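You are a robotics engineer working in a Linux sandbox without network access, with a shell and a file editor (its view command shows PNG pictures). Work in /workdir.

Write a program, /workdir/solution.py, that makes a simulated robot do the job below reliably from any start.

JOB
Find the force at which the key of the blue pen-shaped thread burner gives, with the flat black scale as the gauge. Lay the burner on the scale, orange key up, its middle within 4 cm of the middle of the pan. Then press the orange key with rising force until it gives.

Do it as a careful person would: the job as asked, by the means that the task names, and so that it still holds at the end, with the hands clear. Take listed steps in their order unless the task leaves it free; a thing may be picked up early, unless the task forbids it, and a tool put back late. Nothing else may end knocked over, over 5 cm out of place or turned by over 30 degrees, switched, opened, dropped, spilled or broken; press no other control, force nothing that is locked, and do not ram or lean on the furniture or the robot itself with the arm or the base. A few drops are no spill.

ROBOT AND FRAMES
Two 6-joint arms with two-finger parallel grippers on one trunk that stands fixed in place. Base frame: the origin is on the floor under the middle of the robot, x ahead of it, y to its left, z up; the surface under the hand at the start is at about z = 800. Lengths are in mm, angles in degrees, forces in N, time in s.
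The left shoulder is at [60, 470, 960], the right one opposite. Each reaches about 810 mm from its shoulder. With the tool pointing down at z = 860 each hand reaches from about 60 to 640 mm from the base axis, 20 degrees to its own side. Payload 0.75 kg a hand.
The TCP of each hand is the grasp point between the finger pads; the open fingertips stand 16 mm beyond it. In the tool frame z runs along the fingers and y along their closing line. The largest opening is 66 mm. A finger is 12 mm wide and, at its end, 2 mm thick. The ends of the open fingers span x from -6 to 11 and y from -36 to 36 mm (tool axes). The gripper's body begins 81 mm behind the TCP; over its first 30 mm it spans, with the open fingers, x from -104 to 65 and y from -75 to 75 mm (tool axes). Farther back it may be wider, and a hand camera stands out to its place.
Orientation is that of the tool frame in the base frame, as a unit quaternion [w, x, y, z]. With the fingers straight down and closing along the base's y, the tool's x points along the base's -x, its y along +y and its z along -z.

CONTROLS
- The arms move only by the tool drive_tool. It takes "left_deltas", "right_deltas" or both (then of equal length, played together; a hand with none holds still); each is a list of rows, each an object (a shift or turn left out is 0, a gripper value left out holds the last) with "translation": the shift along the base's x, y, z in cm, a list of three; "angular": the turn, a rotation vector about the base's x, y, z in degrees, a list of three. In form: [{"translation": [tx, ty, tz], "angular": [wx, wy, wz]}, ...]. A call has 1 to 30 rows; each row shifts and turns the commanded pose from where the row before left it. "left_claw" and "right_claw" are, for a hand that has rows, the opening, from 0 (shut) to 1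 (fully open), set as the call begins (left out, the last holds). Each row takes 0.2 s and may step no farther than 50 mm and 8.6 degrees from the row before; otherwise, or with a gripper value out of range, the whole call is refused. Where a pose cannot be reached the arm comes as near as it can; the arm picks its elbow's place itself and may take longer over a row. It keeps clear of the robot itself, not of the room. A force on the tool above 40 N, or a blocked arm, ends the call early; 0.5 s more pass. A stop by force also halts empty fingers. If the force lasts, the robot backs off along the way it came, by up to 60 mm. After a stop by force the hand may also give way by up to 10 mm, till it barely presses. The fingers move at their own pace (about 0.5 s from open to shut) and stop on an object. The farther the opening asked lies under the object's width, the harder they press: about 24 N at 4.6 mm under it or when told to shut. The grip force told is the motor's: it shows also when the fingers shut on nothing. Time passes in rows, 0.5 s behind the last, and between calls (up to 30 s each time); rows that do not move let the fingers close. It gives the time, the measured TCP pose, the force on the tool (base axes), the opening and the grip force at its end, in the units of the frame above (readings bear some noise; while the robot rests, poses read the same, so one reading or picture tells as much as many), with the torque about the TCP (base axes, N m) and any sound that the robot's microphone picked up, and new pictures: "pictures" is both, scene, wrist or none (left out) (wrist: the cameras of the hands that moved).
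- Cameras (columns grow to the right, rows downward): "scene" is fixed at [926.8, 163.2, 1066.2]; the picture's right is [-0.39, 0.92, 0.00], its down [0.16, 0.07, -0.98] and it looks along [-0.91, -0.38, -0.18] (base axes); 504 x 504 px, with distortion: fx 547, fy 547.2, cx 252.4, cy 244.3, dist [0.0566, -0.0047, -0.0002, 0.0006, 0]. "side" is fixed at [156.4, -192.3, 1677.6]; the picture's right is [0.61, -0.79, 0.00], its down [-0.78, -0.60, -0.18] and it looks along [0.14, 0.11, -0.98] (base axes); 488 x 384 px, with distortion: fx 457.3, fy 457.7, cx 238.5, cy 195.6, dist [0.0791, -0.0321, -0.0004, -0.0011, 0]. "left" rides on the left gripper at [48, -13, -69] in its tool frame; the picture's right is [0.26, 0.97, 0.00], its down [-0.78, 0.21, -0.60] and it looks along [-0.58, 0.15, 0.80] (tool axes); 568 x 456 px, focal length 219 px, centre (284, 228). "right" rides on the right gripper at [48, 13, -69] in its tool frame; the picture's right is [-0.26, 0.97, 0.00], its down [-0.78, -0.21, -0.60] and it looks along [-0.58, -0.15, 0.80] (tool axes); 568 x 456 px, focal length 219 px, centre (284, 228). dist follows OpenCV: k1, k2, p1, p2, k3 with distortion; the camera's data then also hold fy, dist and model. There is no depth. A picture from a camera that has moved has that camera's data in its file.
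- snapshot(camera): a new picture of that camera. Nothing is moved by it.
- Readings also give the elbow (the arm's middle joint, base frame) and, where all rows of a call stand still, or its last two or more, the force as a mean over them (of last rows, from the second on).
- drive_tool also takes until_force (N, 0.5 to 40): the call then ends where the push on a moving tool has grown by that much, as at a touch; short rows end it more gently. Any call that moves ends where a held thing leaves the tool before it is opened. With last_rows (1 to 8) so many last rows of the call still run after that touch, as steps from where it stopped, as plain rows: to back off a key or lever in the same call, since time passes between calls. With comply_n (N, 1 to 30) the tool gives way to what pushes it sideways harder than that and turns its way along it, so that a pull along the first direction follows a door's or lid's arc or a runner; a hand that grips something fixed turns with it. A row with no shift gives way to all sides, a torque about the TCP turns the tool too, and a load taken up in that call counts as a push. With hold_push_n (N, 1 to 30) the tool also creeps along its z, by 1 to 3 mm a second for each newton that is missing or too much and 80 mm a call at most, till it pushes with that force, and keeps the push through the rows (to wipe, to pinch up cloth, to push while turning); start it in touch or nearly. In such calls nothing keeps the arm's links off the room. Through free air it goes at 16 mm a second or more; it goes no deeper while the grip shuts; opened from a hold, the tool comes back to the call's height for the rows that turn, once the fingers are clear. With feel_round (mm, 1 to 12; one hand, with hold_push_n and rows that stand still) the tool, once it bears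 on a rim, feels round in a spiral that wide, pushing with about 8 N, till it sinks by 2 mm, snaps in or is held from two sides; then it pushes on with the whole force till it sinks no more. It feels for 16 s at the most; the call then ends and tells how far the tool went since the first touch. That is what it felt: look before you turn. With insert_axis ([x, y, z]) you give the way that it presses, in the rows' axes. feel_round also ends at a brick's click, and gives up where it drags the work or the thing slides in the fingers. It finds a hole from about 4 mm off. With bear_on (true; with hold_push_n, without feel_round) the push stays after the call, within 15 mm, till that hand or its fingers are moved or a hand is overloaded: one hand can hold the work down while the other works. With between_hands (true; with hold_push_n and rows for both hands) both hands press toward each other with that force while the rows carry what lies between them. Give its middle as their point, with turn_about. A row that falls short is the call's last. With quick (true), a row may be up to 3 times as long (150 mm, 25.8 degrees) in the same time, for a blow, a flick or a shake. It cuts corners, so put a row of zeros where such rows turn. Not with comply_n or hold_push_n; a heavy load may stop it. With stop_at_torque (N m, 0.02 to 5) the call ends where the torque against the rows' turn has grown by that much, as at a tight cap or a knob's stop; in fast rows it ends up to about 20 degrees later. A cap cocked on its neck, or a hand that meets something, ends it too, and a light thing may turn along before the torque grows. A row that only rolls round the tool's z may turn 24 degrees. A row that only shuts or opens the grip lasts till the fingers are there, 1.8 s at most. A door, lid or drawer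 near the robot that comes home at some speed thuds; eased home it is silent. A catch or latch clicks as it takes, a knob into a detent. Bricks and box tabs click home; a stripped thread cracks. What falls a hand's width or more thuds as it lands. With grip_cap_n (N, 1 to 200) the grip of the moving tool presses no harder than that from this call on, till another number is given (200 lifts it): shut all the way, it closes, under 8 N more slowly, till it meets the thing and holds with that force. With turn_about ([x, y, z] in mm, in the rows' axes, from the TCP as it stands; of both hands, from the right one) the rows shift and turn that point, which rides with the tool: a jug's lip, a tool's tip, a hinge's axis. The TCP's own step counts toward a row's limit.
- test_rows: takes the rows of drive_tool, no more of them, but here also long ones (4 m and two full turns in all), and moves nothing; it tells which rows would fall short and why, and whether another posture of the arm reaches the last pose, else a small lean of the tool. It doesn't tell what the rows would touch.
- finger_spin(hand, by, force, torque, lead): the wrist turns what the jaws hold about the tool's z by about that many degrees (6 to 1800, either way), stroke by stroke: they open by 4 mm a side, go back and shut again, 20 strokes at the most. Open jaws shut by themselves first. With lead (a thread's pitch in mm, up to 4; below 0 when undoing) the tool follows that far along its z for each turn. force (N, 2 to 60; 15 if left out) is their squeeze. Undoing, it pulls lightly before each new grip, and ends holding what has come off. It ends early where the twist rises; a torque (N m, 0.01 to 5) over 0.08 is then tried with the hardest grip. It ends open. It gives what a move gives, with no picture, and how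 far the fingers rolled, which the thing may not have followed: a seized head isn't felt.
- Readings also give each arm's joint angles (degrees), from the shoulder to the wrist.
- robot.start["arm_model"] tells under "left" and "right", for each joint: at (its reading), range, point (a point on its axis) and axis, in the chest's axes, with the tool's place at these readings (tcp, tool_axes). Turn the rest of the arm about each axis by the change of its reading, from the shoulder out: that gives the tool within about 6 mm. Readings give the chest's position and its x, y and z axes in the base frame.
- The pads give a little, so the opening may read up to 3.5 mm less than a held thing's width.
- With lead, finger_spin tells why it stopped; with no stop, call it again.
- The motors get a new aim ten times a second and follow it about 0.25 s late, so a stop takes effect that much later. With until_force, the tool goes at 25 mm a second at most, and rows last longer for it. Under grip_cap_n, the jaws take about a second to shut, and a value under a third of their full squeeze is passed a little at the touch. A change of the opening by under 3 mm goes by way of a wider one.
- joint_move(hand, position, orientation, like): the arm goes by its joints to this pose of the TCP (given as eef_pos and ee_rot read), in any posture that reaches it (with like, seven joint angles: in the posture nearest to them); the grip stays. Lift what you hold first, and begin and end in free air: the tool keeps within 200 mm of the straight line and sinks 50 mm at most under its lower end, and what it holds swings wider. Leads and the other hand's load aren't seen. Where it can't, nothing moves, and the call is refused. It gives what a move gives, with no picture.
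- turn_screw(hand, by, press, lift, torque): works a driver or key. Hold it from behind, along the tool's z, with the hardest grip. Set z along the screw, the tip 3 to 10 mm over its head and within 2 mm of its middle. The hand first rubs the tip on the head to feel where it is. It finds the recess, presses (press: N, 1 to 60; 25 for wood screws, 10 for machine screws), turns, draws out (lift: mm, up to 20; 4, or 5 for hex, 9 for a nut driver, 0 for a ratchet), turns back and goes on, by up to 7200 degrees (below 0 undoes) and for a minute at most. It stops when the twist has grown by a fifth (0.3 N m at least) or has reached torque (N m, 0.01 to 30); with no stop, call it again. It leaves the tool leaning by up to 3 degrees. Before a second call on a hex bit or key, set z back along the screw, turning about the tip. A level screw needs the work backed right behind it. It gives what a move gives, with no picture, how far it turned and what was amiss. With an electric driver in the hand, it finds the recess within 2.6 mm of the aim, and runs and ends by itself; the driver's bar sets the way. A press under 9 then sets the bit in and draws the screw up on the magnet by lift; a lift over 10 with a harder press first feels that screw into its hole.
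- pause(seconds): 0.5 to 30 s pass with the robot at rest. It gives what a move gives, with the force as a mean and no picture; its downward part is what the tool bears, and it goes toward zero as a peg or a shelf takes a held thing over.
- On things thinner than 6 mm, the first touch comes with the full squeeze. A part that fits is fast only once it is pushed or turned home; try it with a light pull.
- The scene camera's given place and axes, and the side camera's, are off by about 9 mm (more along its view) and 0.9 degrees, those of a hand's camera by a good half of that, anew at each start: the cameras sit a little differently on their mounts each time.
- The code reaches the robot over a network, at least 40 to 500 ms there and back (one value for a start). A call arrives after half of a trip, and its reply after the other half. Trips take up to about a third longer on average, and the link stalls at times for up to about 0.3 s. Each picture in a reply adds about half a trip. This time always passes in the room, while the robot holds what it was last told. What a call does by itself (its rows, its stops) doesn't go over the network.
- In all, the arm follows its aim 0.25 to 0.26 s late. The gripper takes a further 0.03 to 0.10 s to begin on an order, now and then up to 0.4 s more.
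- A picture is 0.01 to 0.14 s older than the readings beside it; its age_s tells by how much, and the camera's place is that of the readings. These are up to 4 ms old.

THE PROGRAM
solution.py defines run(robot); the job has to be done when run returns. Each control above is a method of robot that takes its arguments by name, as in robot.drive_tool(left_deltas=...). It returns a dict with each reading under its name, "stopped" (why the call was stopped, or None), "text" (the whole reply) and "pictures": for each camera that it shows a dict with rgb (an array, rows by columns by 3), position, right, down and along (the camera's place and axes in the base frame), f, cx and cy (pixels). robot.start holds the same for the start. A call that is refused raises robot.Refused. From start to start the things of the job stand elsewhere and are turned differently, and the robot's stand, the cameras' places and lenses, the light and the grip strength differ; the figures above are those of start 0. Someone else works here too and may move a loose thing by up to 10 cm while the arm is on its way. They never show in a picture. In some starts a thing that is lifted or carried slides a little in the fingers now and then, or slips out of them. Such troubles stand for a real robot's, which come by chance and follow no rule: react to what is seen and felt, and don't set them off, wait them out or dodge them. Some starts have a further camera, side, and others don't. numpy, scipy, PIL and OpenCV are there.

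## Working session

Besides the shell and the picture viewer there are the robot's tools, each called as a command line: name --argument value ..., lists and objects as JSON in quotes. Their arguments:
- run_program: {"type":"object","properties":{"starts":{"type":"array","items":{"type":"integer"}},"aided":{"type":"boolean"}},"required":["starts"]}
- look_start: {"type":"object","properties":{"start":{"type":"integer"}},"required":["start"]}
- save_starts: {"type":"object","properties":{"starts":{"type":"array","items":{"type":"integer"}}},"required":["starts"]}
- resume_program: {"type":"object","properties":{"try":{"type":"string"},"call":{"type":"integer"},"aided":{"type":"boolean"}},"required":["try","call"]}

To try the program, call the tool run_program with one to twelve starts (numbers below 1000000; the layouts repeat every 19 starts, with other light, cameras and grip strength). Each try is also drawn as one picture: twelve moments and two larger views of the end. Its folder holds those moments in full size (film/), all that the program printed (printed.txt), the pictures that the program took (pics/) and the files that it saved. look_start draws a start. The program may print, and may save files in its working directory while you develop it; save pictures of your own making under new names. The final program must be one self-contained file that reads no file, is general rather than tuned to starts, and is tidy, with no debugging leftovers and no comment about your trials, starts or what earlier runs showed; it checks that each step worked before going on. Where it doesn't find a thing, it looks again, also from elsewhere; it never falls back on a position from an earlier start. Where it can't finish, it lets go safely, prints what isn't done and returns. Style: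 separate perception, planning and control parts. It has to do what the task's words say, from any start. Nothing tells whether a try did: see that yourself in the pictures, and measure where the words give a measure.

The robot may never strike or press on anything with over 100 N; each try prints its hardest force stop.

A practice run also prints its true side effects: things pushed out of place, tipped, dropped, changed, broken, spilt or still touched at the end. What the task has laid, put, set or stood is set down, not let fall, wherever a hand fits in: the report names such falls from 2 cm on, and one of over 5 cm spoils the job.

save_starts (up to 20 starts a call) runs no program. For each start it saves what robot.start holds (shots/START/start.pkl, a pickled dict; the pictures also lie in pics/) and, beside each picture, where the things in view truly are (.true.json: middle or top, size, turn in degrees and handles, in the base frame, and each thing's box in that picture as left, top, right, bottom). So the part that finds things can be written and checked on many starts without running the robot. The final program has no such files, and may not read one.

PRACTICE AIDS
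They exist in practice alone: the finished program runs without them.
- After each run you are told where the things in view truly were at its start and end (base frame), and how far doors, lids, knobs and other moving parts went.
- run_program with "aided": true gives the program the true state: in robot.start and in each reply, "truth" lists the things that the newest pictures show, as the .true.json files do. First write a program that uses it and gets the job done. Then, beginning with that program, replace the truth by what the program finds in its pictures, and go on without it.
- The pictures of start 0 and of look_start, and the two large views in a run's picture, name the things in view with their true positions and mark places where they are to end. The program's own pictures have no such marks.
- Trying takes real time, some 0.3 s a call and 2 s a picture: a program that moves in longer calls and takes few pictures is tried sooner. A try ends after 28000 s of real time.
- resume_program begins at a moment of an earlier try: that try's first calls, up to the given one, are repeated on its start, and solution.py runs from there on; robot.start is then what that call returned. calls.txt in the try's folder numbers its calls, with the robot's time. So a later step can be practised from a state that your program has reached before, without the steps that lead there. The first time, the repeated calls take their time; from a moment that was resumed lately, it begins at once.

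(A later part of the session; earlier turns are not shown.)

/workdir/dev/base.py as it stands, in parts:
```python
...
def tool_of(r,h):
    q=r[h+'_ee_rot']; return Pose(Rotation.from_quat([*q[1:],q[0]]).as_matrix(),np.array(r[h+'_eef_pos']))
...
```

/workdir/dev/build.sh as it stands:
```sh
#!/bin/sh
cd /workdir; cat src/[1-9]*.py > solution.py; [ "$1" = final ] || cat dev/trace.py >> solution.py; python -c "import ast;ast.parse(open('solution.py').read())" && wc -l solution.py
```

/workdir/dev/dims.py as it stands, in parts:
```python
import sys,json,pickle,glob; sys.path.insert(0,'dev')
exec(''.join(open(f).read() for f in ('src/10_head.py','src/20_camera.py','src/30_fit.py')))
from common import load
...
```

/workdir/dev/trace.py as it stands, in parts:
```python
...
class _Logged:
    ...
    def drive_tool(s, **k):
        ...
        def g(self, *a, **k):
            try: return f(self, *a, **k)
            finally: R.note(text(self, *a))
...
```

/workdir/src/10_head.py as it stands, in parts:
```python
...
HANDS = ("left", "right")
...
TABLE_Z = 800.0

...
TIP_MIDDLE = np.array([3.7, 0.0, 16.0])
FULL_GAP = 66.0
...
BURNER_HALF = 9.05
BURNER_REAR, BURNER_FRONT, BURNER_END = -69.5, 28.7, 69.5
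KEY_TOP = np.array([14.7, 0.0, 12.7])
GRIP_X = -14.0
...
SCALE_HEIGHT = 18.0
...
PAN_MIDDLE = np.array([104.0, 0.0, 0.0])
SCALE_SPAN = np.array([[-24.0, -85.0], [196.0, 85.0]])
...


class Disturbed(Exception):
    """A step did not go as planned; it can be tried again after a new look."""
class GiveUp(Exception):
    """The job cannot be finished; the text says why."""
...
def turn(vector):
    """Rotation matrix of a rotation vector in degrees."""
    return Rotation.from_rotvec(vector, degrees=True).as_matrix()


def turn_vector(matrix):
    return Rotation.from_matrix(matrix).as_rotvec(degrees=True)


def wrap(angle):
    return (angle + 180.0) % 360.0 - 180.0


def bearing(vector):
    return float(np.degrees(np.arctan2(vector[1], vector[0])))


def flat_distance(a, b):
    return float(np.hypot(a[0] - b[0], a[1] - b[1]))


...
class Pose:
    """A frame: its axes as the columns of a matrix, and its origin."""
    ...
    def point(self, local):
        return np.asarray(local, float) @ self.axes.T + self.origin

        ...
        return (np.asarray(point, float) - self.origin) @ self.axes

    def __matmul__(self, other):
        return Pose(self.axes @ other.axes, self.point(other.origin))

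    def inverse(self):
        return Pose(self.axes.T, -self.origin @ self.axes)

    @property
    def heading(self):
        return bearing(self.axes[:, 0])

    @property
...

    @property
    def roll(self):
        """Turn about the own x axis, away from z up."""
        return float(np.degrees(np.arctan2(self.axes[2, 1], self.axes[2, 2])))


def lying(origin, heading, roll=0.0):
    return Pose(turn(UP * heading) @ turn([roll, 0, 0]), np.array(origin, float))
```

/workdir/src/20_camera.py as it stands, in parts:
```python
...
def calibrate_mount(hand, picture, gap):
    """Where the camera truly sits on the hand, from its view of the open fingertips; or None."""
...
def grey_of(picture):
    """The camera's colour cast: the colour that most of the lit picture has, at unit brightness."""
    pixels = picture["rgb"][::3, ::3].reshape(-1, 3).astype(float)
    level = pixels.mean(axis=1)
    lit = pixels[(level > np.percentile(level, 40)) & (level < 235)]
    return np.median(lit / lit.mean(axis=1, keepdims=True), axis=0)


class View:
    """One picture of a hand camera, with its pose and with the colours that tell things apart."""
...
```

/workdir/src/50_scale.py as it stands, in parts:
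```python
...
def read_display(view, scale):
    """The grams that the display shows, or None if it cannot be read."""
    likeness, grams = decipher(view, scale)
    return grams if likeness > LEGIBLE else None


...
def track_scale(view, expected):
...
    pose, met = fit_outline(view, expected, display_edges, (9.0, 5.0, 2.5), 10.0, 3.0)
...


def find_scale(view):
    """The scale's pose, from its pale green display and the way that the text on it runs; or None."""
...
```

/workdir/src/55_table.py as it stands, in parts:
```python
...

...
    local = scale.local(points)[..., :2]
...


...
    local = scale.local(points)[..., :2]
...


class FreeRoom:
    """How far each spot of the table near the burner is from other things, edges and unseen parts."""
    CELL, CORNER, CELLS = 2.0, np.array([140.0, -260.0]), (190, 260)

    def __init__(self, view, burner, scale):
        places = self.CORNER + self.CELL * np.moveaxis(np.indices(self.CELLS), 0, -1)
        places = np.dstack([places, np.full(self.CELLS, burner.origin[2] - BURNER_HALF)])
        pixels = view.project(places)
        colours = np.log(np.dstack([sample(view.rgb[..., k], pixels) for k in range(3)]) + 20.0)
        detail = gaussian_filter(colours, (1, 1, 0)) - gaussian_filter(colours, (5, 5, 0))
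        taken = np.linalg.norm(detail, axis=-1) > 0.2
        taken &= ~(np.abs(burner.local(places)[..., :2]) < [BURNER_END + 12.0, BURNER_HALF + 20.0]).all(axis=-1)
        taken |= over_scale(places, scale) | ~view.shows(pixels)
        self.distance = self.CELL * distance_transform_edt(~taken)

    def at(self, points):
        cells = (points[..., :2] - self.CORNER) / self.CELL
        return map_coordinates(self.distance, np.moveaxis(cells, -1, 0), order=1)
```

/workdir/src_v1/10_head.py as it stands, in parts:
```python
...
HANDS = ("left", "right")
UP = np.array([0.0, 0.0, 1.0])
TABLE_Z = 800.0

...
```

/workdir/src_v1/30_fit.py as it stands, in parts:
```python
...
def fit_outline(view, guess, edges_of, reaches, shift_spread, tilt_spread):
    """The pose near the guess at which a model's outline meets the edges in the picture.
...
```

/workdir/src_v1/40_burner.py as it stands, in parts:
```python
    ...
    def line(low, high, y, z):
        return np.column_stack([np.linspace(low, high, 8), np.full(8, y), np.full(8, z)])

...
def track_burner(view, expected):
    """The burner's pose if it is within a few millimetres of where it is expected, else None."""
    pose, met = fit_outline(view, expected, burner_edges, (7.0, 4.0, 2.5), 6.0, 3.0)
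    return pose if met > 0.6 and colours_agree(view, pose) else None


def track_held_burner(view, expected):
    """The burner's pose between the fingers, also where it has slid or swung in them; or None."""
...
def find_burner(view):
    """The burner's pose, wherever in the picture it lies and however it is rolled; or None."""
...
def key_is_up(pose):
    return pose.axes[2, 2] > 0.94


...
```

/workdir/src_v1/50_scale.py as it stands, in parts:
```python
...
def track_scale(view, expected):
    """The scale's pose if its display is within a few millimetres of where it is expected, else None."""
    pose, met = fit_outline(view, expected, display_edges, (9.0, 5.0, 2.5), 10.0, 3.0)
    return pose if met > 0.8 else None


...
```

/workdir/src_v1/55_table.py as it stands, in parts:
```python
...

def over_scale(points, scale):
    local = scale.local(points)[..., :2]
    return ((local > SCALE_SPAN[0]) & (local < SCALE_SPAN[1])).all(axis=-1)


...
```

View /tmp/g.png

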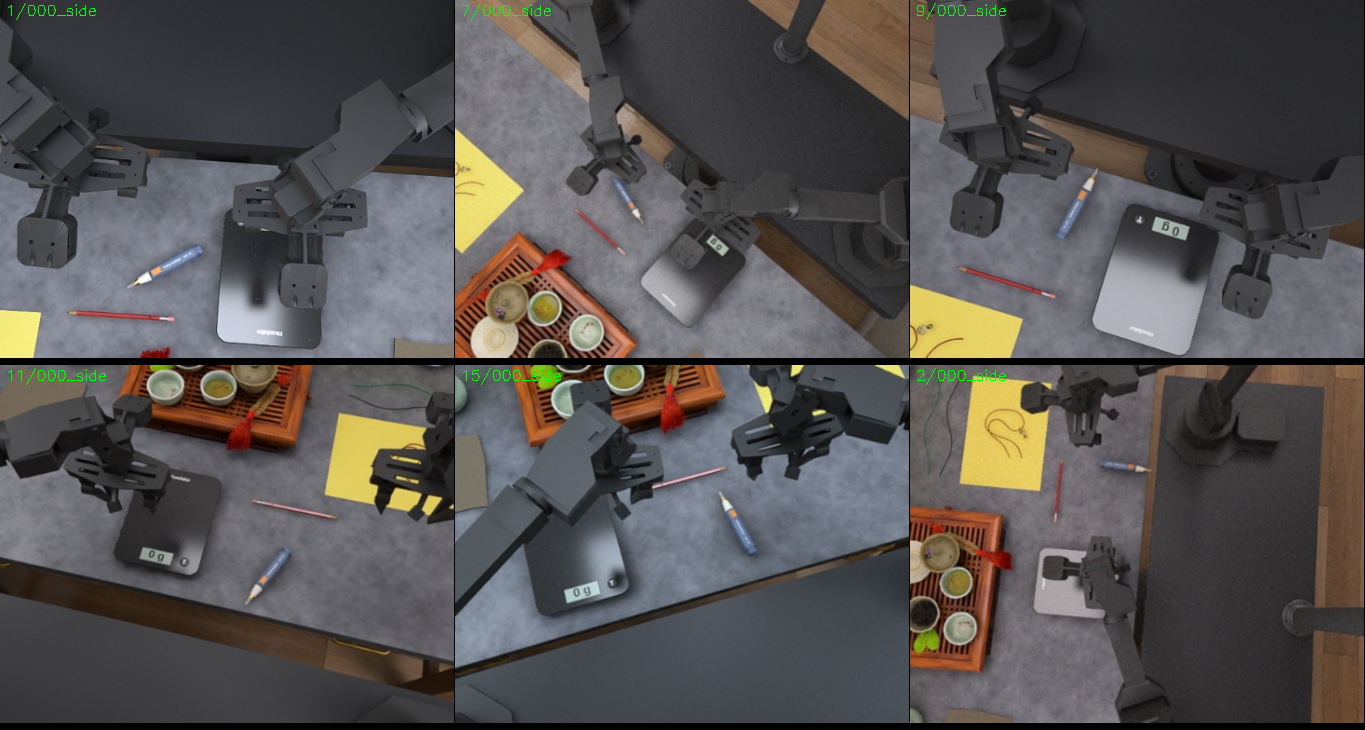

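```bash
cd /workdir && cp -r src src_v1 && python - <<'E'
import re
p='src/55_table.py'
s=open(p).read()
s=s.replace('''class FreeRoom:''','''def room_on_pan(points, scale):
    """How far these points are inside the part of the scale's top that has neither display nor button."""
    local = scale.local(points)[..., :2]
    return np.minimum(local - PAN_SPAN[0], PAN_SPAN[1] - local).min(axis=-1)


class FreeRoom:''')
open(p,'w').write(s)
p='src/10_head.py'
s=open(p).read()
s=s.replace('''SCALE_SPAN = np.array([[-24.0, -85.0], [196.0, 85.0]])
''','''SCALE_SPAN = np.array([[-24.0, -85.0], [196.0, 85.0]])
PAN_SPAN = np.array([[14.0, -85.0], [196.0, 85.0]])
''')
s=s.replace('''UP = np.array([0.0, 0.0, 1.0])
''','''UP, LEVEL = np.array([0.0, 0.0, 1.0]), np.array([1.0, 1.0, 0.0])
''')
s=s.replace('''    @property
    def roll(self):''','''    @property
    def pitch(self):
        """Slope of the own x axis."""
        return float(np.degrees(np.arcsin(self.axes[2, 0])))

    @property
    def roll(self):''')
open(p,'w').write(s)
p='src/50_scale.py'
s=open(p).read()
s=s.replace('''    """The scale's pose if its display is within a few millimetres of where it is expected, else None."""
    pose, met = fit_outline(view, expected, display_edges, (9.0, 5.0, 2.5), 10.0, 3.0)
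    return pose if met > 0.8 else None''','''    """The scale's pose if its display is legible within a few millimetres of where it is expected, else None."""
    pose, met = fit_outline(view, expected, display_edges, (9.0, 5.0, 2.5), 10.0, 3.0)
    return pose if met > 0.6 and read_display(view, pose) is not None else None''')
open(p,'w').write(s)
p='src/20_camera.py'
s=open(p).read()
s=s.replace("200.0\n\n\n    @cached","200.0\n\n    @cached").rstrip('\n')+'\n\n'
open(p,'w').write(s)
E
cat > src/60_plan.py <<'E'


# ======================================================================================
# Planning: what the arms can do
# ======================================================================================

SIDE = {"left": 1.0, "right": -1.0}
LINK_LENGTH, HAND_LENGTH = 303.0, 216.0     # shoulder to elbow, elbow to wrist; wrist to fingertips
ARM_LENGTH, SAG = 592.0, 20.0               # the longest stretch asked for; how far a command may lie over the tool
REACH = 568.0                               # from the shoulder, measured level, with the fingers pointing down
BEND_RANGE, WRIST_RANGE = 122.0, 171.0
FINGERS_DOWN = np.diag([1.0, -1.0, -1.0])
GRIPPER_BODY = np.array(list(itertools.product((-104.0, 65.0), (-75.0, 75.0), (-97.0,))))    # from the fingertips


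def other(hand):
    return HANDS[1 - HANDS.index(hand)]


def shoulder(hand):
    return np.array([60.0, 470.0 * SIDE[hand], 960.0])


def stretch(hand, point):
    return flat_distance(point, shoulder(hand))


def nearest_hand(point):
    return min(HANDS, key=lambda hand: stretch(hand, point))


def tool_axes(heading, tilt=0.0):
    """Fingers down, the camera on the side of the heading, and the hand tilted about the heading."""
    return turn(UP * heading) @ turn([tilt, 0.0, 0.0]) @ FINGERS_DOWN


def wrist_from_shoulder(hand, tip, axes):
    return tip - HAND_LENGTH * axes[:, 2] + SAG * UP - shoulder(hand)


def within_reach(hand, tip, axes):
    """The nearest place at the same height that the fingertips reach with the tool so turned."""
    wrist = wrist_from_shoulder(hand, np.asarray(tip, float), axes)
    share = min(1.0, np.sqrt(ARM_LENGTH ** 2 - wrist[2] ** 2) / np.linalg.norm(wrist[:2]))
    return tip - (1.0 - share) * wrist * LEVEL


def arm_to_spare(hand, tip, axes):
    """The least that the arm's length (mm) and the wrist's joints (degrees) have to spare in this pose."""
    wrist = wrist_from_shoulder(hand, tip, axes)
    length = np.linalg.norm(wrist)
    dip = np.degrees(np.arccos(min(length / (2 * LINK_LENGTH), 1.0)) - np.arcsin(wrist[2] / length))
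    forearm = turn(UP * bearing(wrist)) @ turn([0.0, dip, 0.0])
    _, bend, roll = Rotation.from_matrix(forearm.T @ axes @ turn([0.0, -90.0, 0.0])).as_euler("XYX", degrees=True)
    return min(ARM_LENGTH - length, BEND_RANGE - bend, WRIST_RANGE - abs(roll))


def wrist_angle(hand, point, heading):
    return wrap(heading - 180.0 - bearing(point - shoulder(hand)))


def twist_between(hand, start, start_heading, end, end_heading):
    """The turn about the vertical from one heading to another, the way round and as far as the wrist allows."""
    swing = wrap(bearing(end - shoulder(hand)) - bearing(start - shoulder(hand)))
    now, then = wrist_angle(hand, start, start_heading), wrist_angle(hand, end, end_heading)
    if abs(wrap(then - now)) < 18.0:
        then = now + wrap(then - now)
    return swing + float(np.clip(then, -WRIST_RANGE, WRIST_RANGE)) - now


# ======================================================================================
# Planning: where the burner goes
# ======================================================================================

GAUGE_ANGLE = 83.0              # from a hand's camera round to the display, for the camera to see all of the text
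OFF_MIDDLE_PLANNED, OFF_MIDDLE_ALLOWED = 24.0, 32.0
ROLL_TILTS = (22.0, -38.0)      # from the one to the other, the barrel passes its balance between two flats
BARREL_LINE = np.array([[x, 0.0, 0.0] for x in np.linspace(-55.0, 20.0, 6)])
BURNER_LINE = np.array([[x, 0.0, 0.0] for x in np.linspace(BURNER_REAR, BURNER_END - 10.0, 9)])
FINGER_PLACES = np.array([[GRIP_X, y, 0.0] for y in (-20.0, 20.0)])
UNDERSIDE = np.array([[BURNER_REAR + 4.0, 0.0, BURNER_HALF], [BURNER_FRONT - 4.0, 0.0, BURNER_HALF],
                      [BURNER_END, 0.0, 1.0]])      # places along the axis, and the radius at each


def grip_point(burner):
    return burner.point([GRIP_X, 0.0, 0.0])


def underside(burner):
    """The height of the burner's lowest point."""
    return float((burner.point(UNDERSIDE * LEVEL)[:, 2] - UNDERSIDE[:, 2]).min())


def off_middle(burner, scale):
    return flat_distance(burner.origin, scale.point(PAN_MIDDLE))


def room_to_lie_on_pan(burner, scale):
    level = lying(burner.origin, burner.heading)
    return float(room_on_pan(level.point(np.vstack([BARREL_LINE, FINGER_PLACES])), scale).min())


def over_level_ground(burner, scale):
    """Whether the burner is wholly over the pan or wholly beside the scale."""
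    return room_to_lie_on_pan(burner, scale) > 0.0 or not over_scale(burner.point(BURNER_LINE), scale, 12.0).any()


def laid_well(burner, scale):
    """Whether the burner lies key up near the middle of the pan, where a hand reaches its key."""
    key = burner.point(KEY_TOP)
    return (key_is_up(burner) and off_middle(burner, scale) < OFF_MIDDLE_ALLOWED
            and stretch(nearest_hand(key), key) < REACH + 12.0)


def gauge_heading(hand, tip, scale):
    """The heading at which a hand that works at this place on the pan has the display in view."""
    return bearing(scale.origin - tip) + SIDE[hand] * GAUGE_ANGLE


def carrying_hand(burner, scale):
    """Of the hands that reach the burner, the one nearer to the pan."""
    grip = grip_point(burner)
    able = [hand for hand in HANDS if stretch(hand, grip) < REACH + 8.0] or [nearest_hand(grip)]
    return min(able, key=lambda hand: stretch(hand, scale.point(PAN_MIDDLE)))


def plan_final_place(hand, scale):
    """The pose nearest the pan's middle at which this hand can lay the burner, in the scale's frame; or None."""
    middle = scale.point(PAN_MIDDLE + [-6.0, 0.0, BURNER_HALF])
    homeward = (shoulder(hand) - middle) * LEVEL / stretch(hand, middle)
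    for pull in np.arange(0.0, OFF_MIDDLE_PLANNED, 2.0):
        place = lying(middle + pull * homeward, gauge_heading(hand, middle, scale))
        place = lying(place.origin, gauge_heading(hand, grip_point(place), scale))
        key = place.point(KEY_TOP)
        if (off_middle(place, scale) < OFF_MIDDLE_PLANNED and stretch(hand, grip_point(place)) < REACH
                and stretch(nearest_hand(key), key) < REACH + 4.0):
            return scale.inverse() @ place
    return None


def rolling_tilts(burner):
    """The hand's tilts at gripping and at letting go that bring the key a quarter turn nearer to the top."""
    return np.copysign(1.0, burner.roll) * np.array(ROLL_TILTS)


def room_to_roll(hand, burner, scale):
    """The least margin with which this hand can roll the burner where it lies, on the pan.

    The tilted gripper hangs low, so it must keep off the things that stand behind the scale.
    """
    margins = [room_to_lie_on_pan(burner, scale) - 10.0]
    for tilt in rolling_tilts(burner):
        tips = Pose(tool_axes(burner.heading, tilt), grip_point(burner))
        body = scale.local(tips.point(GRIPPER_BODY))
        margins.append(arm_to_spare(hand, tips.origin + 15.0 * UP, tips.axes))
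        margins.append(SCALE_SPAN[1, 0] + 40.0 - body[body[:, 2] < 90.0, 0].max(initial=0.0))
    return min(margins)


def rolling_hand(burner, scale):
    """The hand that can roll the burner where it lies, or None."""
    hand = max(HANDS, key=lambda each: room_to_roll(each, burner, scale))
    return hand if room_to_roll(hand, burner, scale) > 0.0 else None


def plan_rolling_place(hand, burner, scale):
    """A pose on the pan to which this hand can take the burner to be rolled, in the scale's frame; or None."""
    shifts = np.array(list(itertools.product(range(-48, 1, 12), range(-36, 37, 12), [BURNER_HALF])))
    for shift in sorted(shifts, key=np.linalg.norm):
        places = [lying(PAN_MIDDLE + shift, heading, burner.roll) for heading in range(-180, 180, 10)]
        margins = [room_to_roll(hand, scale @ place, scale) if stretch(hand, grip_point(scale @ place)) < REACH else 0.0
                   for place in places]
        if max(margins) > 12.0:
            return places[int(np.argmax(margins))]
    return None


def plan_passing_place(hand, burner, scale, room):
    """The freest pose on the table or on the pan, in reach of both hands, at which to pass the burner on; or None."""
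    best, best_score = None, 0.0
    for x, y, heading in itertools.product(range(260, 380, 6), range(-60, 61, 6), range(-180, 180, 15)):
        grip = np.array([x, y, burner.origin[2]])
        longest = max(stretch(each, grip) for each in HANDS)
        if longest < REACH - 4.0 and all(abs(wrist_angle(each, grip, heading)) < WRIST_RANGE - 8.0 for each in HANDS):
            place = lying(grip, heading) @ lying([-GRIP_X, 0.0, 0.0], 0.0)
            on_table = room.at(place.point(np.vstack([BURNER_LINE, FINGER_PLACES]))).min() - BURNER_HALF
            free = max(on_table, room_to_lie_on_pan(place, scale) - 4.0)
            score = min(free, 25.0) + 0.1 * (REACH - longest) + 0.01 * (180.0 - abs(wrap(heading - burner.heading)))
            if free > 4.0 and score > best_score:
                best, best_score = place, score
    return best


def lookouts(near):
    """Places from which to search the table, beginning over a likely spot if there is one."""
    places = [] if near is None else [np.array([near[0] - 10.0, near[1], 960.0])]
    places += [np.array([x, y, 1010.0]) for x, y in ((280, -210), (280, 110), (400, -250), (400, 200),
                                                     (330, -480), (330, 420), (500, -330), (500, 330))]
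    return places
E
python - <<'E'
p='/workdir/src/55_table.py'
s=open(p).read()
s=s.replace('''def over_scale(points, scale):
    local = scale.local(points)[..., :2]
    return ((local > SCALE_SPAN[0]) & (local < SCALE_SPAN[1])).all(axis=-1)''','''def over_scale(points, scale, margin=0.0):
    local = scale.local(points)[..., :2]
    return ((local > SCALE_SPAN[0] - margin) & (local < SCALE_SPAN[1] + margin)).all(axis=-1)''')
open(p,'w').write(s)
E
cat > src/70_arm.py <<'E'


# ======================================================================================
# Control: one arm
# ======================================================================================

OPEN_GAP, SQUEEZE = 44.0, 20.0
TRAVEL_Z = TABLE_Z + 85.0


class Arm:
    """One arm with its gripper and camera.

    The soft joints leave the tool some way off its command. So each shift is reckoned from where the
    tool is read to be, and the steps that need it are closed over the camera's view.
    """

    def __init__(self, robot, hand):
        self.robot, self.hand, self.parked = robot, hand, False
        self.mount = self.grey = self.view = None
        self.take_in(robot.start)
        self.aim = self.tool.axes

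    def take_in(self, reply):
        w, x, y, z = reply[self.hand + "_ee_rot"]
        self.tool = Pose(Rotation.from_quat([x, y, z, w]).as_matrix(), np.array(reply[self.hand + "_eef_pos"], float))
        self.gap, self.push = float(reply[self.hand + "_finger_gap"]), float(reply[self.hand + "_force"][2])
        self.heard_click = any(line.startswith("heard") and "click" in line for line in reply["text"].splitlines())
        picture = reply["pictures"].get(self.hand)
        if picture is not None and self.mount is None and self.gap > FULL_GAP - 2.0:
            self.mount, self.grey = calibrate_mount(self.hand, picture, self.gap), grey_of(picture)
        known = picture is not None and self.mount is not None
        self.view = View(picture, self.tool, self.mount, self.gap, self.grey) if known else None

    @property
    def tip(self):
        return self.tool.point(TIP_MIDDLE)

    @property
    def heading(self):
        return bearing(self.aim[:, 0])

    @property
    def tilt(self):
        return Pose(self.aim @ FINGERS_DOWN, self.tip).roll

    @property
    def grips_barrel(self):
        return 13.0 < self.gap < 27.0

    def drive(self, shift=(0, 0, 0), twist=0.0, lean=(0, 0, 0), gap=None, pace=30.0, rest=1, look=True):
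        """Shifts the command, twists it about the vertical and leans it, in one call; then rests some rows."""
        count = max(int(np.ceil(max(np.linalg.norm(shift) / pace, np.hypot(twist, np.linalg.norm(lean)) / 8.0))), 1)
        path = [turn(UP * twist * share) @ turn(np.multiply(lean, share)) for share in np.linspace(0.0, 1.0, count + 1)]
        rows = [{"translation": (np.divide(shift, 10.0 * count)).tolist(), "angular": turn_vector(b @ a.T).tolist()}
                for a, b in zip(path, path[1:])] + [{"translation": [0.0, 0.0, 0.0]}] * rest
        order = {} if gap is None else {self.hand + "_claw": gap / FULL_GAP, "grip_cap_n": SQUEEZE}
        self.parked, self.aim, fell_short = False, path[-1] @ self.aim, False
        for first in range(0, len(rows), 30):
            order[self.hand + "_deltas"] = rows[first:first + 30]
            reply = self.robot.drive_tool(pictures="wrist" if look and first + 30 >= len(rows) else "none", **order)
            self.take_in(reply)
            fell_short = fell_short or "out of reach" in reply["text"]
            if fell_short or reply["stopped"]:
                self.aim = self.tool.axes
            if reply["stopped"]:
                raise Disturbed(f"the {self.hand} arm was stopped ({reply['stopped']})")

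    def look(self):
        self.drive(rest=0)

    def twist_to(self, tip, heading):
        return twist_between(self.hand, self.tip, self.heading, np.asarray(tip, float), heading)

    def go(self, tip, heading=None, tilt=0.0, **options):
        """Moves the fingertips straight to a place. With a heading, the tool is also turned and tilted as told."""
        if heading is None:
            return self.drive(within_reach(self.hand, tip, self.aim) - self.tip, **options)
        tip = within_reach(self.hand, tip, tool_axes(heading, tilt))
        twist = self.twist_to(tip, heading)
        lean = turn_vector(tool_axes(self.heading, tilt) @ self.aim.T)
        end = tip - turn(UP * twist) @ turn(lean) @ self.tool.axes @ TIP_MIDDLE
        return self.drive(end - self.tool.origin, twist, lean, **options)

    def rise_to(self, z):
        """Draws the fingers back along their length until they are at this height; the joints give way by degrees."""
        back = self.aim[:, 2] / self.aim[2, 2]
        place = self.tip + (z + 4.0 - self.tip[2]) * back
        for _ in range(4):
            if self.tip[2] < z - 5.0:
                self.go(place, rest=0, look=False)

    def travel(self, tip, heading, **options):
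        """Goes to a place above the things on the table, rising clear of them first."""
        self.rise_to(TRAVEL_Z - 5.0)
        self.go(tip, heading, **{"rest": 2, **options})

    def park(self):
        if not self.parked:
            self.travel([290.0, 390.0 * SIDE[self.hand], 990.0], 180.0, rest=0, look=False)
            self.parked = True

    def calibrate(self):
        """Finds the camera's mount over other parts of the table if the first picture did not tell it."""
        for x, y in ((300.0, 200.0), (280.0, 350.0), (350.0, 280.0), (260.0, 120.0)):
            if self.mount is None:
                self.travel([x, y * SIDE[self.hand], 930.0], 180.0, gap=FULL_GAP, rest=4)
        if self.mount is None:
            raise GiveUp(f"the {self.hand} camera does not show its fingertips")
E
cat > src/80_job.py <<'E'


# ======================================================================================
# Control: the job
# ======================================================================================

GRIP_DEPTH, LEAST_DEPTH = 6.5, 2.0      # of the fingertips past the barrel's axis: as taken, and still safe
ROLL_GAP, ROLL_DEPTH = 32.0, 3.3        # opening and depth at which the tilted hand's lower finger meets the pan
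CLEARANCE = 20.0                        # of the carried burner over the scale: enough to pass, yet low if it slips
STORED_LIFT = 10.0                      # what friction holds back of a lift comes free in the next level move
LOWERING_PUSH, HARD_PUSH = 4.0, 18.0    # N: the joints' friction is taken up; something surely stands in the way
TOUCH_GRAMS, MOST_GRAMS, CLOSE_GRAMS = 5, 900, 20
NEWTONS_PER_GRAM = 0.00981


@dataclass
class Press:
    """One press of the key: the scale's readings, less the burner's weight, just before and just after the click."""
    weight: int
    before: int
    after: int

    @property
    def spread(self):
        return self.after - self.before


class Job:
    """Keeps what is known of burner and scale, and takes the next step that is still missing."""

    def __init__(self, robot):
        self.arms = {hand: Arm(robot, hand) for hand in HANDS}
        self.arm = None
        self.burner = self.scale = self.last_seen = None
        self.hold, self.table_z = None, TABLE_Z
        self.presses = []

    # ---- Keeping track of things

    def use(self, hand):
        """Takes this arm for the next steps, with the other one out of its way."""
        self.arms[other(hand)].park()
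        self.arm = self.arms[hand]
        self.arm.calibrate()

    def search(self):
        """Finds burner and scale, from where the cameras are or else from one lookout after another."""
        views = [arm.view for arm in self.arms.values() if arm.view is not None]
        places = lookouts(self.last_seen)
        while True:
            for view in views:
                self.burner = self.burner or find_burner(view)
                self.scale = self.scale or find_scale(view)
            if self.burner and self.scale:
                return
            if not places:
                raise GiveUp("the burner cannot be seen" if self.burner is None else "the scale cannot be seen")
            self.use(nearest_hand(places[0]))
            self.arm.travel(places.pop(0), 180.0, gap=FULL_GAP)
            views = [self.arm.view]

    def see_burner(self, leeway, afresh=False):
        """Takes the lying burner's pose from the newest picture; it must be about where it was."""
        view, before = self.arm.view, self.burner
        if afresh:
            self.burner = find_burner(view) or track_burner(view, before)
        else:
            self.burner = track_burner(view, before) or find_burner(view)
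        self.last_seen = (self.burner or before).origin
        if self.burner is None:
            raise Disturbed("the burner is not where it was")
        turned, rolled = wrap(self.burner.heading - before.heading), wrap(self.burner.roll - before.roll)
        if flat_distance(self.burner.origin, before.origin) > leeway or abs(turned) > 15.0 or abs(rolled) > 45.0:
            raise Disturbed("the burner does not lie as it did")

    def see_scale(self):
        """Takes the scale's pose from the newest picture; tells whether the display is legible in it."""
        scale = find_scale(self.arm.view) or track_scale(self.arm.view, self.scale)
        self.scale = scale or self.scale
        return scale is not None

    def see_held(self):
        """Checks that the burner is still in the hand, and notes how it sits there now."""
        arm = self.arm
        if not arm.grips_barrel:
            raise Disturbed("the burner is not between the fingers")
        self.burner = track_held_burner(arm.view, arm.tool @ self.hold) or arm.tool @ self.hold
        self.hold, self.last_seen = arm.tool.inverse() @ self.burner, self.burner.origin

    @property
    def grip_depth(self):
        return TIP_MIDDLE[2] - grip_point(self.hold)[2]

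    def read_scale(self):
        return read_display(self.arm.view, self.scale) if self.see_scale() else None

    # ---- Laying the burner on the scale

    def move_burner(self):
        """Brings the burner a leg nearer to its place: onto the pan, or else into the other hand's reach."""
        hand = carrying_hand(self.burner, self.scale)
        self.use(hand)
        key_up = key_is_up(self.burner)
        place = plan_final_place(hand, self.scale) if key_up else plan_rolling_place(hand, self.burner, self.scale)
        if place is None and hand == nearest_hand(self.scale.point(PAN_MIDDLE)):
            raise GiveUp("the middle of the pan is out of reach")
        passing_place = None if place else self.find_passing_place()
        self.pick_up()
        came_from = self.burner
        self.carry(lambda: passing_place or self.scale @ place)
        if place and key_up:
            if not self.see_scale():
                self.take_back(came_from)
            place = plan_final_place(hand, self.scale) or place
            self.carry(lambda: self.scale @ place)
        self.set_down()
        self.let_go()
        self.see_burner(leeway=30.0)
        self.see_scale()

    def roll_burner(self, hand):
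        """Grips the burner with the hand tilted to one side, and lays it on its next flat from the other side."""
        self.use(hand)
        first, last = rolling_tilts(self.burner)
        self.pick_up(first)
        place = self.burner
        self.carry(lambda: place, last)
        self.set_down()
        self.let_go(ROLL_GAP)
        self.arm.travel([*grip_point(place)[:2], TRAVEL_Z], place.heading, gap=OPEN_GAP)
        self.burner = None

    def find_passing_place(self):
        arm = self.arm
        for x in (285.0, 325.0, 255.0):
            arm.travel([x, 70.0 * SIDE[arm.hand], 990.0], 180.0, gap=FULL_GAP)
            self.burner = find_burner(arm.view) or self.burner
            self.see_scale()
            place = plan_passing_place(arm.hand, self.burner, self.scale, FreeRoom(arm.view, self.burner, self.scale))
            if place:
                return place
        raise GiveUp("there is no free place at which to pass the burner from hand to hand")

    def pick_up(self, tilt=0.0):
        """Comes down over the barrel by sight, behind the key, and grips it."""
        arm = self.arm
        gap, depth = (ROLL_GAP, ROLL_DEPTH) if tilt else (OPEN_GAP, GRIP_DEPTH)
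        arm.travel([*grip_point(self.burner)[:2], TRAVEL_Z], self.burner.heading, gap=gap)
        self.see_burner(leeway=45.0, afresh=True)
        for back, aside, short in ((32.0, 5.0, 10.0), (0.0, 4.0, 2.0)):
            for _ in range(6):
                axes = tool_axes(self.burner.heading, tilt)
                goal = grip_point(self.burner) + (depth - back) * axes[:, 2]
                miss = (goal - arm.tip) @ axes
                if np.linalg.norm(miss[:2]) < aside and miss[2] < short:
                    break
                arm.go(goal, self.burner.heading, tilt, pace=12.0)
                self.see_burner(leeway=15.0)
            else:
                raise Disturbed("the fingers did not get over the barrel")
        lay_on_scale = underside(self.burner) > TABLE_Z + SCALE_HEIGHT / 2
        self.table_z = underside(self.burner) - SCALE_HEIGHT * lay_on_scale
        self.hold = arm.tool.inverse() @ self.burner
        arm.drive((3.0 if tilt else 0.0) * axes[:, 2], gap=0.0, rest=6)
        self.see_held()

    def carry(self, goal, tilt=0.0):
        """Takes the burner over goal() in short stages, low, and looks at it and for the scale after each."""
        arm, stored_lift, first_depth = self.arm, 0.0, self.grip_depth
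        for _ in range(30):
            climb = self.table_z + SCALE_HEIGHT + CLEARANCE - underside(self.burner)
            way = (grip_point(goal()) - grip_point(self.burner)) * LEVEL
            way = within_reach(arm.hand, arm.tip + way, tool_axes(goal().heading, tilt)) - arm.tip
            twist, lean = arm.twist_to(arm.tip + way, goal().heading), tilt - arm.tilt
            if np.linalg.norm(way) < 7.0 and abs(twist) < 3.0 and abs(lean) < 3.0:
                return
            if climb > 8.0:
                arm.drive(climb * UP, pace=15.0)
                stored_lift = STORED_LIFT
            else:
                share = 1.0 / max(1.0, np.linalg.norm(way) / 60.0, abs(twist) / 48.0, abs(lean) / 32.0)
                arm.go(arm.tip + share * way + (climb - stored_lift) * UP, arm.heading + share * twist,
                       arm.tilt + share * lean, pace=15.0)
                stored_lift = 0.0
            self.see_held()
            self.scale = find_scale(arm.view) or self.scale
            if self.grip_depth < min(LEAST_DEPTH, first_depth - 2.5) and over_level_ground(self.burner, self.scale):
                raise Disturbed("the burner has slid to the fingertips")
        raise Disturbed("the hand did not get to the place for the burner")

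    def take_back(self, came_from):
        """Returns the burner to where it lay, so that the scale can be searched for anew."""
        self.carry(lambda: came_from)
        self.set_down()
        self.let_go()
        self.scale = None
        raise Disturbed("the scale is not where it was")

    def set_down(self):
        """Lowers the burner until the scale shows a load, or until what is under the burner stops it."""
        arm, stalls = self.arm, 0
        on_scale = bool(over_scale(self.burner.point(BARREL_LINE), self.scale).any())
        if abs(self.burner.pitch) > 7.0:
            arm.drive(lean=np.clip(self.burner.pitch, -20.0, 20.0) * lying(UP, arm.heading).axes[:, 1])
            self.see_held()
        for _ in range(40):
            grams = self.read_scale() if on_scale else None
            height, before = underside(self.burner) - self.table_z - SCALE_HEIGHT * on_scale, arm.tip[2]
            if (grams and height < 12.0) or stalls >= (2 if grams is None else 5) or height < -10.0:
                return
            arm.drive(-np.clip(height - 5.0, 2.0, 10.0) * UP, pace=8.0)
            self.see_held()
            held_up = arm.push > (LOWERING_PUSH if height < 7.0 else HARD_PUSH) and before - arm.tip[2] < 0.9
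            stalls = stalls + 1 if held_up else 0

    def let_go(self, gap=OPEN_GAP):
        self.hold = None
        self.arm.drive(gap=gap, rest=4, look=False)
        self.arm.rise_to(TRAVEL_Z - 10.0)
        self.arm.look()

    # ---- Measuring

    def measure(self):
        """Presses the key once, with the display in view, and draws back."""
        self.use(nearest_hand(self.burner.point(KEY_TOP)))
        key = self.come_over_key()
        self.arm.drive(gap=0.0, rest=4)
        weight = self.read_scale()
        if weight is None or weight < TOUCH_GRAMS:
            raise Disturbed("the scale does not show the burner's weight")
        self.presses.append(self.press_until_click(key, weight))
        self.press_home(self.presses[-1])
        self.arm.rise_to(TRAVEL_Z - 10.0)
        self.arm.drive(gap=OPEN_GAP, rest=4)
        self.see_burner(leeway=15.0)
        self.see_scale()

    def come_over_key(self):
        """Brings the open fingers down to just over the key, by sight; returns the key's place.

        The arm corrects its place truly only while it goes down, so the way is split into stages.
        """
        arm, key = self.arm, self.burner.point(KEY_TOP)
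        heading = gauge_heading(arm.hand, key, self.scale)
        arm.travel([*key[:2], TRAVEL_Z], heading, gap=OPEN_GAP)
        self.see_burner(leeway=45.0)
        for height in (26.0, 14.0, 9.0, 6.0):
            self.see_scale()
            key = self.burner.point(KEY_TOP)
            if arm.tip[2] > key[2] + height:
                arm.go(key + height * UP, gauge_heading(arm.hand, key, self.scale), pace=8.0)
                self.see_burner(leeway=15.0)
        key = self.burner.point(KEY_TOP)
        if not laid_well(self.burner, self.scale):
            raise Disturbed("the burner does not lie well on the pan")
        if flat_distance(key, arm.tip) > 3.5 or arm.tip[2] < key[2] + 2.0:
            raise Disturbed("the fingertips did not come to rest over the key")
        return key

    def press_until_click(self, key, weight):
        """Raises the load on the key by a few grams from look to look until it clicks."""
        arm, load, gain, blind = self.arm, 0, 0, 0
        for _ in range(150):
            height, aside = arm.tip[2] - key[2], (key - arm.tip) * LEVEL
            if load > MOST_GRAMS or height < -8.0 or blind > 3:
                break
            if load >= TOUCH_GRAMS:
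                arm.drive((0.0 if gain > 6 else -0.2) * UP, rest=0)
            elif height > 3.0 and np.linalg.norm(aside) > 1.2:
                arm.drive(0.5 * aside, rest=0)
            else:
                arm.drive(-np.clip((height - 2.5) / 3.0, 0.25, 1.2) * UP, rest=0)
            grams = self.read_scale()
            if arm.heard_click:
                return Press(weight, load, MOST_GRAMS if grams is None else max(grams - weight, load))
            blind = blind + 1 if grams is None else 0
            if grams is not None:
                load, gain = grams - weight, grams - weight - load
        raise Disturbed("the key did not give under a load that could be read")

    def press_home(self, press):
        """Follows the key on to the end of its short travel, where the load rises steeply."""
        grams = press.weight + press.after
        for _ in range(20):
            if grams is None or grams - press.weight > 1.3 * press.before:
                return
            self.arm.drive(-0.25 * UP, rest=0)
            grams = self.read_scale()

    @property
    def measured(self):
        return len(self.presses) >= 3 or any(press.spread <= CLOSE_GRAMS for press in self.presses)

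    # ---- The whole

    def free_hand(self):
        """Sets the burner down if it is in the hand, lets go and rises clear, also if a move is cut short."""
        arm = self.arm
        if self.hold is not None and arm.grips_barrel:
            with suppress(Disturbed):
                self.set_down()
        for _ in range(3):
            with suppress(Disturbed):
                if arm.gap < 8.0:
                    arm.rise_to(TRAVEL_Z - 10.0)
                self.let_go(ROLL_GAP if abs(arm.tilt) > 10.0 else OPEN_GAP)
                return

    def next_step(self):
        """Takes the step that is missing; tells whether none was."""
        self.search()
        if laid_well(self.burner, self.scale):
            if self.measured:
                return True
            self.measure()
        elif not key_is_up(self.burner) and (hand := rolling_hand(self.burner, self.scale)):
            self.roll_burner(hand)
        else:
            self.move_burner()
        return False

    def do(self):
        for _ in range(30):
            try:
                if self.next_step():
                    return
            except Disturbed as trouble:
                print(f"Looking again, as {trouble}.")
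                if self.arm is not None:
                    self.free_hand()
                self.burner = None
        raise GiveUp("too many steps went wrong")

    def report(self):
        if not (self.burner and self.scale and laid_well(self.burner, self.scale)):
            print("Not done: the burner was not seen to lie key up in the middle of the pan.")
        if not self.presses:
            print("Not done: the key was not pressed until it gave, so its force is not known.")
            return
        press = min(self.presses, key=lambda each: each.spread)
        low, high = press.before * NEWTONS_PER_GRAM, press.after * NEWTONS_PER_GRAM
        print(f"The key gives at about {(low + high) / 2:.2f} N: between {press.before} g and {press.after} g "
              f"on the scale, on top of the burner's own {press.weight} g.")


def run(robot):
    job = Job(robot)
    try:
        job.do()
    except (GiveUp, robot.Refused) as reason:
        print(f"Giving up, as {reason}.")
        if job.hold is not None:
            job.free_hand()
    for arm in job.arms.values():
        with suppress(Disturbed):
            arm.park()
    job.report()
E
python --version
cat > dev/t9.py <<'E'
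exec(open('/workdir/dev/base.py').read())
# IK check
L=pickle.load(open('/workdir/runs/008_start42/log.pkl','rb'))
for e in L[3:34:5]+L[32:34]:
    h=e['hand'];r=e['rep'];T=tool_of(r,h);tip=T.point([0,0,16])-SAG*UP
    wrist=wrist_from_shoulder(h,tip,T.axes);length=np.linalg.norm(wrist)
    dip=np.degrees(np.arccos(min(length/(2*LINK_LENGTH),1.0))-np.arcsin(wrist[2]/length))
    F=turn(UP*bearing(wrist))@turn([0,dip,0])
    print(Rotation.from_matrix(F.T@T.axes@turn([0,-90.,0])).as_euler('XYX',degrees=True),r[h+'_joint angles'][4:])
for i in range(19):
    s,th=load(i);p=np.array(th['tea scale pan']['top']);S=lying(p-PAN_MIDDLE,0)
    out=[i,p[:2]]
    for h in HANDS:
        f=plan_final_place(h,S); out.append(h[0]+': '+('-' if f is None else '%s h%.0f w%.0f'%((f.origin-PAN_MIDDLE)[:2],f.heading,wrist_angle(h,grip_point(S@f),f.heading))))
        for roll in (90,-90):
            t=time.time();f=plan_rolling_place(h,lying(p,0,roll),S); out.append('r%d '%roll+('-' if f is None else '%s h%.0f'%((f.origin-PAN_MIDDLE)[:2].astype(int),f.heading))+' %.1fs'%(time.time()-t))
    print(*out)
E
python dev/t9.py
```

```text
Python 3.13.15
[  0.4  85.9 -63.3] [-0.3, 85.9, 63.3]
[-0.1 88.9 56.1] [0.0, 88.8, 56.0]
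[-0.3 68.9 58.8] [-0.2, 68.7, 58.7]
[-0.2 86.9 58.8] [-0.1, 86.6, 58.8]
[ -0.1  82.  -48.4] [0.1, 81.9, 48.4]
[ -0.1  85.2 -48.9] [0.1, 85.0, 48.9]
[ -38.7  125.6 -128.6] [38.6, 125.4, 128.4]
[ -22.9  101.2 -124.9] [22.9, 100.8, 124.8]
[ -38.7  125.6 -128.6] [38.6, 125.4, 128.4]
0 [368.  52.] l: [-6.  0.] h-89 w144 r90 [-12   0] h100 0.0s r-90 [ 0 12] h-60 0.1s r: - r90 - 0.1s r-90 - 0.1s
1 [415. 100.] l: [-6.  0.] h-89 w137 r90 [0 0] h-40 0.0s r-90 [-12  12] h-180 0.1s r: - r90 - 0.0s r-90 - 0.0s
2 [368. -37.] l: [-11.1   8.6] h-84 w155 r90 [-36  36] h120 0.1s r-90 [-48  24] h120 0.1s r: [-6.  0.] h89 w-145 r90 [-24 -24] h-170 0.2s r-90 [-12 -12] h-100 0.1s
3 [368. -40.] l: [-12.1  10.3] h-82 w156 r90 [-48  36] h120 0.2s r-90 [-48  36] h120 0.1s r: [-6.  0.] h89 w-145 r90 [-24 -24] h-170 0.2s r-90 [-12 -12] h-100 0.1s
4 [368. 141.] l: [-6.  0.] h-89 w137 r90 [0 0] h40 0.0s r-90 [0 0] h0 0.0s r: - r90 - 0.0s r-90 - 0.0s
5 [325.  50.] l: [-6.  0.] h-89 w148 r90 [0 0] h90 0.0s r-90 [0 0] h-70 0.0s r: [-6.9 -1.8] h88 w-155 r90 [-48 -24] h-120 0.2s r-90 [-24 -36] h-110 0.2s
6 [368. -11.] l: [-6.  0.] h-89 w148 r90 [-36  12] h120 0.2s r-90 [-48   0] h120 0.3s r: [-6.  0.] h89 w-147 r90 [-36 -24] h-110 0.3s r-90 [-24 -12] h-110 0.1s
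7 [418. 186.] l: [-6.  0.] h-89 w128 r90 [0 0] h40 0.0s r-90 [0 0] h-50 0.0s r: - r90 - 0.0s r-90 - 0.0s
8 [368.  41.] l: [-6.  0.] h-89 w145 r90 [-12  12] h100 0.1s r-90 [-24  24] h170 0.2s r: [-13.1 -12.1] h81 w-158 r90 [-48 -36] h-120 0.2s r-90 [-48 -36] h-120 0.2s
9 [ 418. -126.] l: - r90 - 0.0s r-90 - 0.0s r: [-6.  0.] h89 w-134 r90 [0 0] h-180 0.0s r-90 [0 0] h-90 0.0s
10 [368.  -5.] l: [-6.  0.] h-89 w148 r90 [-24  24] h110 0.2s r-90 [-48   0] h120 0.3s r: [-6.  0.] h89 w-147 r90 [-36 -24] h-110 0.2s r-90 [-24 -12] h-110 0.1s
11 [418.  23.] l: [-12.2   7.9] h-84 w147 r90 [-36  12] h120 0.2s r-90 [-48   0] h130 0.3s r: - r90 - 0.1s r-90 - 0.1s
12 [408. 100.] l: [-6.  0.] h-89 w137 r90 [0 0] h-40 0.0s r-90 [-12   0] h-180 0.0s r: - r90 - 0.0s r-90 - 0.0s
13 [368. 169.] l: [-6.  0.] h-89 w134 r90 [0 0] h40 0.0s r-90 [0 0] h-50 0.0s r: - r90 - 0.0s r-90 - 0.0s
14 [368.  88.] l: [-6.  0.] h-89 w142 r90 [0 0] h90 0.0s r-90 [0 0] h-60 0.0s r: - r90 - 0.0s r-90 - 0.0s
15 [368. 220.] l: [-6.  0.] h-89 w129 r90 [0 0] h-30 0.0s r-90 [0 0] h20 0.0s r: - r90 - 0.0s r-90 - 0.0s
16 [366.  50.] l: [-6.  0.] h-89 w144 r90 [-12   0] h100 0.0s r-90 [ 0 12] h-60 0.1s r: [-16.  -17.3] h78 w-162 r90 [-48 -36] h-120 0.1s r-90 - 0.1s
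17 [368. 163.] l: [-6.  0.] h-89 w135 r90 [0 0] h40 0.0s r-90 [0 0] h-50 0.0s r: - r90 - 0.0s r-90 - 0.0s
18 [368. -20.] l: [-6.  0.] h-89 w149 r90 [-36  24] h120 0.2s r-90 [-48  12] h120 0.2s r: [-6.  0.] h89 w-146 r90 [-36 -12] h-110 0.2s r-90 [-24   0] h-110 0.1s
```

```bash
cd /workdir && python - <<'E'
p='src/60_plan.py'
s=open(p).read()
s=s.replace('''GRIPPER_BODY = np.array(list(itertools.product((-104.0, 65.0), (-75.0, 75.0), (-97.0,))))    # from the fingertips
''','''GRIPPER_BODY = np.array([[x, side * y, -97.0] for side in (-1, 1)       # its corners, from the fingertips
                         for x, y in ((-104.0, 40.0), (-35.0, 75.0), (35.0, 75.0), (65.0, 40.0))])
''')
s=s.replace("arm_to_spare(hand, tips.origin + 15.0 * UP, tips.axes)","arm_to_spare(hand, tips.origin, tips.axes)")
open(p,'w').write(s)
E
python dev/t9.py | tail -19
cat > dev/exp_roll.py <<'E'

# ---- experiment: roll the burner off its key-up flat, then let the program recover
def _next_step(self, _orig=Job.next_step):
    st = self.__dict__.setdefault('exp', dict(left=EXP_ROLLS))
    self.search()
    if st['left'] and (key_is_up(self.burner) or st['left'] < EXP_ROLLS):
        global rolling_tilts, key_is_up_
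        old, oldk = rolling_tilts, key_is_up
        globals()['rolling_tilts'] = lambda b: EXP_WAY * np.array(ROLL_TILTS)
        globals()['key_is_up'] = lambda b: False
        try:
            hand = rolling_hand(self.burner, self.scale)
            if hand:
                r0 = self.burner.roll
                self.roll_burner(hand); st['left'] -= 1
                globals()['key_is_up'] = oldk
                self.search(); print('EXP roll', round(r0), '->', round(self.burner.roll))
            else:
                self.move_burner()
        finally:
            globals()['rolling_tilts'] = old; globals()['key_is_up'] = oldk
        return False
    print('step: roll %.0f off %.0f' % (self.burner.roll, off_middle(self.burner, self.scale)))
    if laid_well(self.burner, self.scale) and EXP_STOP: return True
    return _orig(self)
Job.next_step = _next_step
E
cat > dev/build_exp.sh <<'E'
#!/bin/sh
cd /workdir; dev/build.sh; echo "$2" >> solution.py; cat dev/$1 >> solution.py
E
chmod +x dev/build_exp.sh; dev/build_exp.sh exp_roll.py "EXP_ROLLS, EXP_WAY, EXP_STOP = 1, 1.0, True"
```

```text
0 [368.  52.] l: [-6.  0.] h-89 w144 r90 [0 0] h110 0.0s r-90 [0 0] h-60 0.0s r: - r90 - 0.1s r-90 - 0.1s
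1 [415. 100.] l: [-6.  0.] h-89 w137 r90 [0 0] h110 0.0s r-90 [-12   0] h-60 0.0s r: - r90 - 0.0s r-90 - 0.0s
2 [368. -37.] l: [-11.1   8.6] h-84 w155 r90 [-24  36] h120 0.1s r-90 [-36  36] h120 0.2s r: [-6.  0.] h89 w-145 r90 [  0 -12] h60 0.0s r-90 [0 0] h-110 0.0s
3 [368. -40.] l: [-12.1  10.3] h-82 w156 r90 [-36  36] h120 0.2s r-90 [-36  36] h120 0.2s r: [-6.  0.] h89 w-145 r90 [  0 -12] h60 0.0s r-90 [0 0] h-110 0.0s
4 [368. 141.] l: [-6.  0.] h-89 w137 r90 [0 0] h40 0.0s r-90 [0 0] h-60 0.0s r: - r90 - 0.0s r-90 - 0.0s
5 [325.  50.] l: [-6.  0.] h-89 w148 r90 [0 0] h80 0.0s r-90 [0 0] h-70 0.0s r: [-6.9 -1.8] h88 w-155 r90 [-36 -24] h-120 0.2s r-90 [-36 -24] h-110 0.2s
6 [368. -11.] l: [-6.  0.] h-89 w148 r90 [-24  12] h120 0.1s r-90 [-24  24] h120 0.1s r: [-6.  0.] h89 w-147 r90 [-24   0] h-120 0.1s r-90 [-12   0] h-120 0.0s
7 [418. 186.] l: [-6.  0.] h-89 w128 r90 [0 0] h50 0.0s r-90 [0 0] h-50 0.0s r: - r90 - 0.0s r-90 - 0.0s
8 [368.  41.] l: [-6.  0.] h-89 w145 r90 [0 0] h110 0.0s r-90 [ 0 12] h-60 0.1s r: [-13.1 -12.1] h81 w-158 r90 [-36 -36] h-120 0.1s r-90 [-48 -36] h-120 0.2s
9 [ 418. -126.] l: - r90 - 0.0s r-90 - 0.0s r: [-6.  0.] h89 w-134 r90 [0 0] h50 0.0s r-90 [0 0] h-100 0.0s
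10 [368.  -5.] l: [-6.  0.] h-89 w148 r90 [-12  12] h120 0.1s r-90 [-24  12] h120 0.1s r: [-6.  0.] h89 w-147 r90 [-24 -12] h-120 0.1s r-90 [-12 -12] h-120 0.1s
11 [418.  23.] l: [-12.2   7.9] h-84 w147 r90 [-24  24] h130 0.1s r-90 [-36  12] h130 0.2s r: - r90 - 0.1s r-90 - 0.1s
12 [408. 100.] l: [-6.  0.] h-89 w137 r90 [0 0] h100 0.0s r-90 [0 0] h-60 0.0s r: - r90 - 0.0s r-90 - 0.0s
13 [368. 169.] l: [-6.  0.] h-89 w134 r90 [0 0] h50 0.0s r-90 [0 0] h-60 0.0s r: - r90 - 0.0s r-90 - 0.0s
14 [368.  88.] l: [-6.  0.] h-89 w142 r90 [0 0] h80 0.0s r-90 [0 0] h-60 0.0s r: - r90 - 0.0s r-90 - 0.0s
15 [368. 220.] l: [-6.  0.] h-89 w129 r90 [0 0] h50 0.0s r-90 [0 0] h-50 0.0s r: - r90 - 0.0s r-90 - 0.0s
16 [366.  50.] l: [-6.  0.] h-89 w144 r90 [0 0] h110 0.0s r-90 [0 0] h-60 0.0s r: [-16.  -17.3] h78 w-162 r90 [-48 -36] h-120 0.1s r-90 - 0.1s
17 [368. 163.] l: [-6.  0.] h-89 w135 r90 [0 0] h40 0.0s r-90 [0 0] h-60 0.0s r: - r90 - 0.0s r-90 - 0.0s
18 [368. -20.] l: [-6.  0.] h-89 w149 r90 [-24  24] h120 0.1s r-90 [-36  24] h120 0.2s r: [-6.  0.] h89 w-146 r90 [-24   0] h-120 0.1s r-90 [-12   0] h-120 0.0s
1328 solution.py
```

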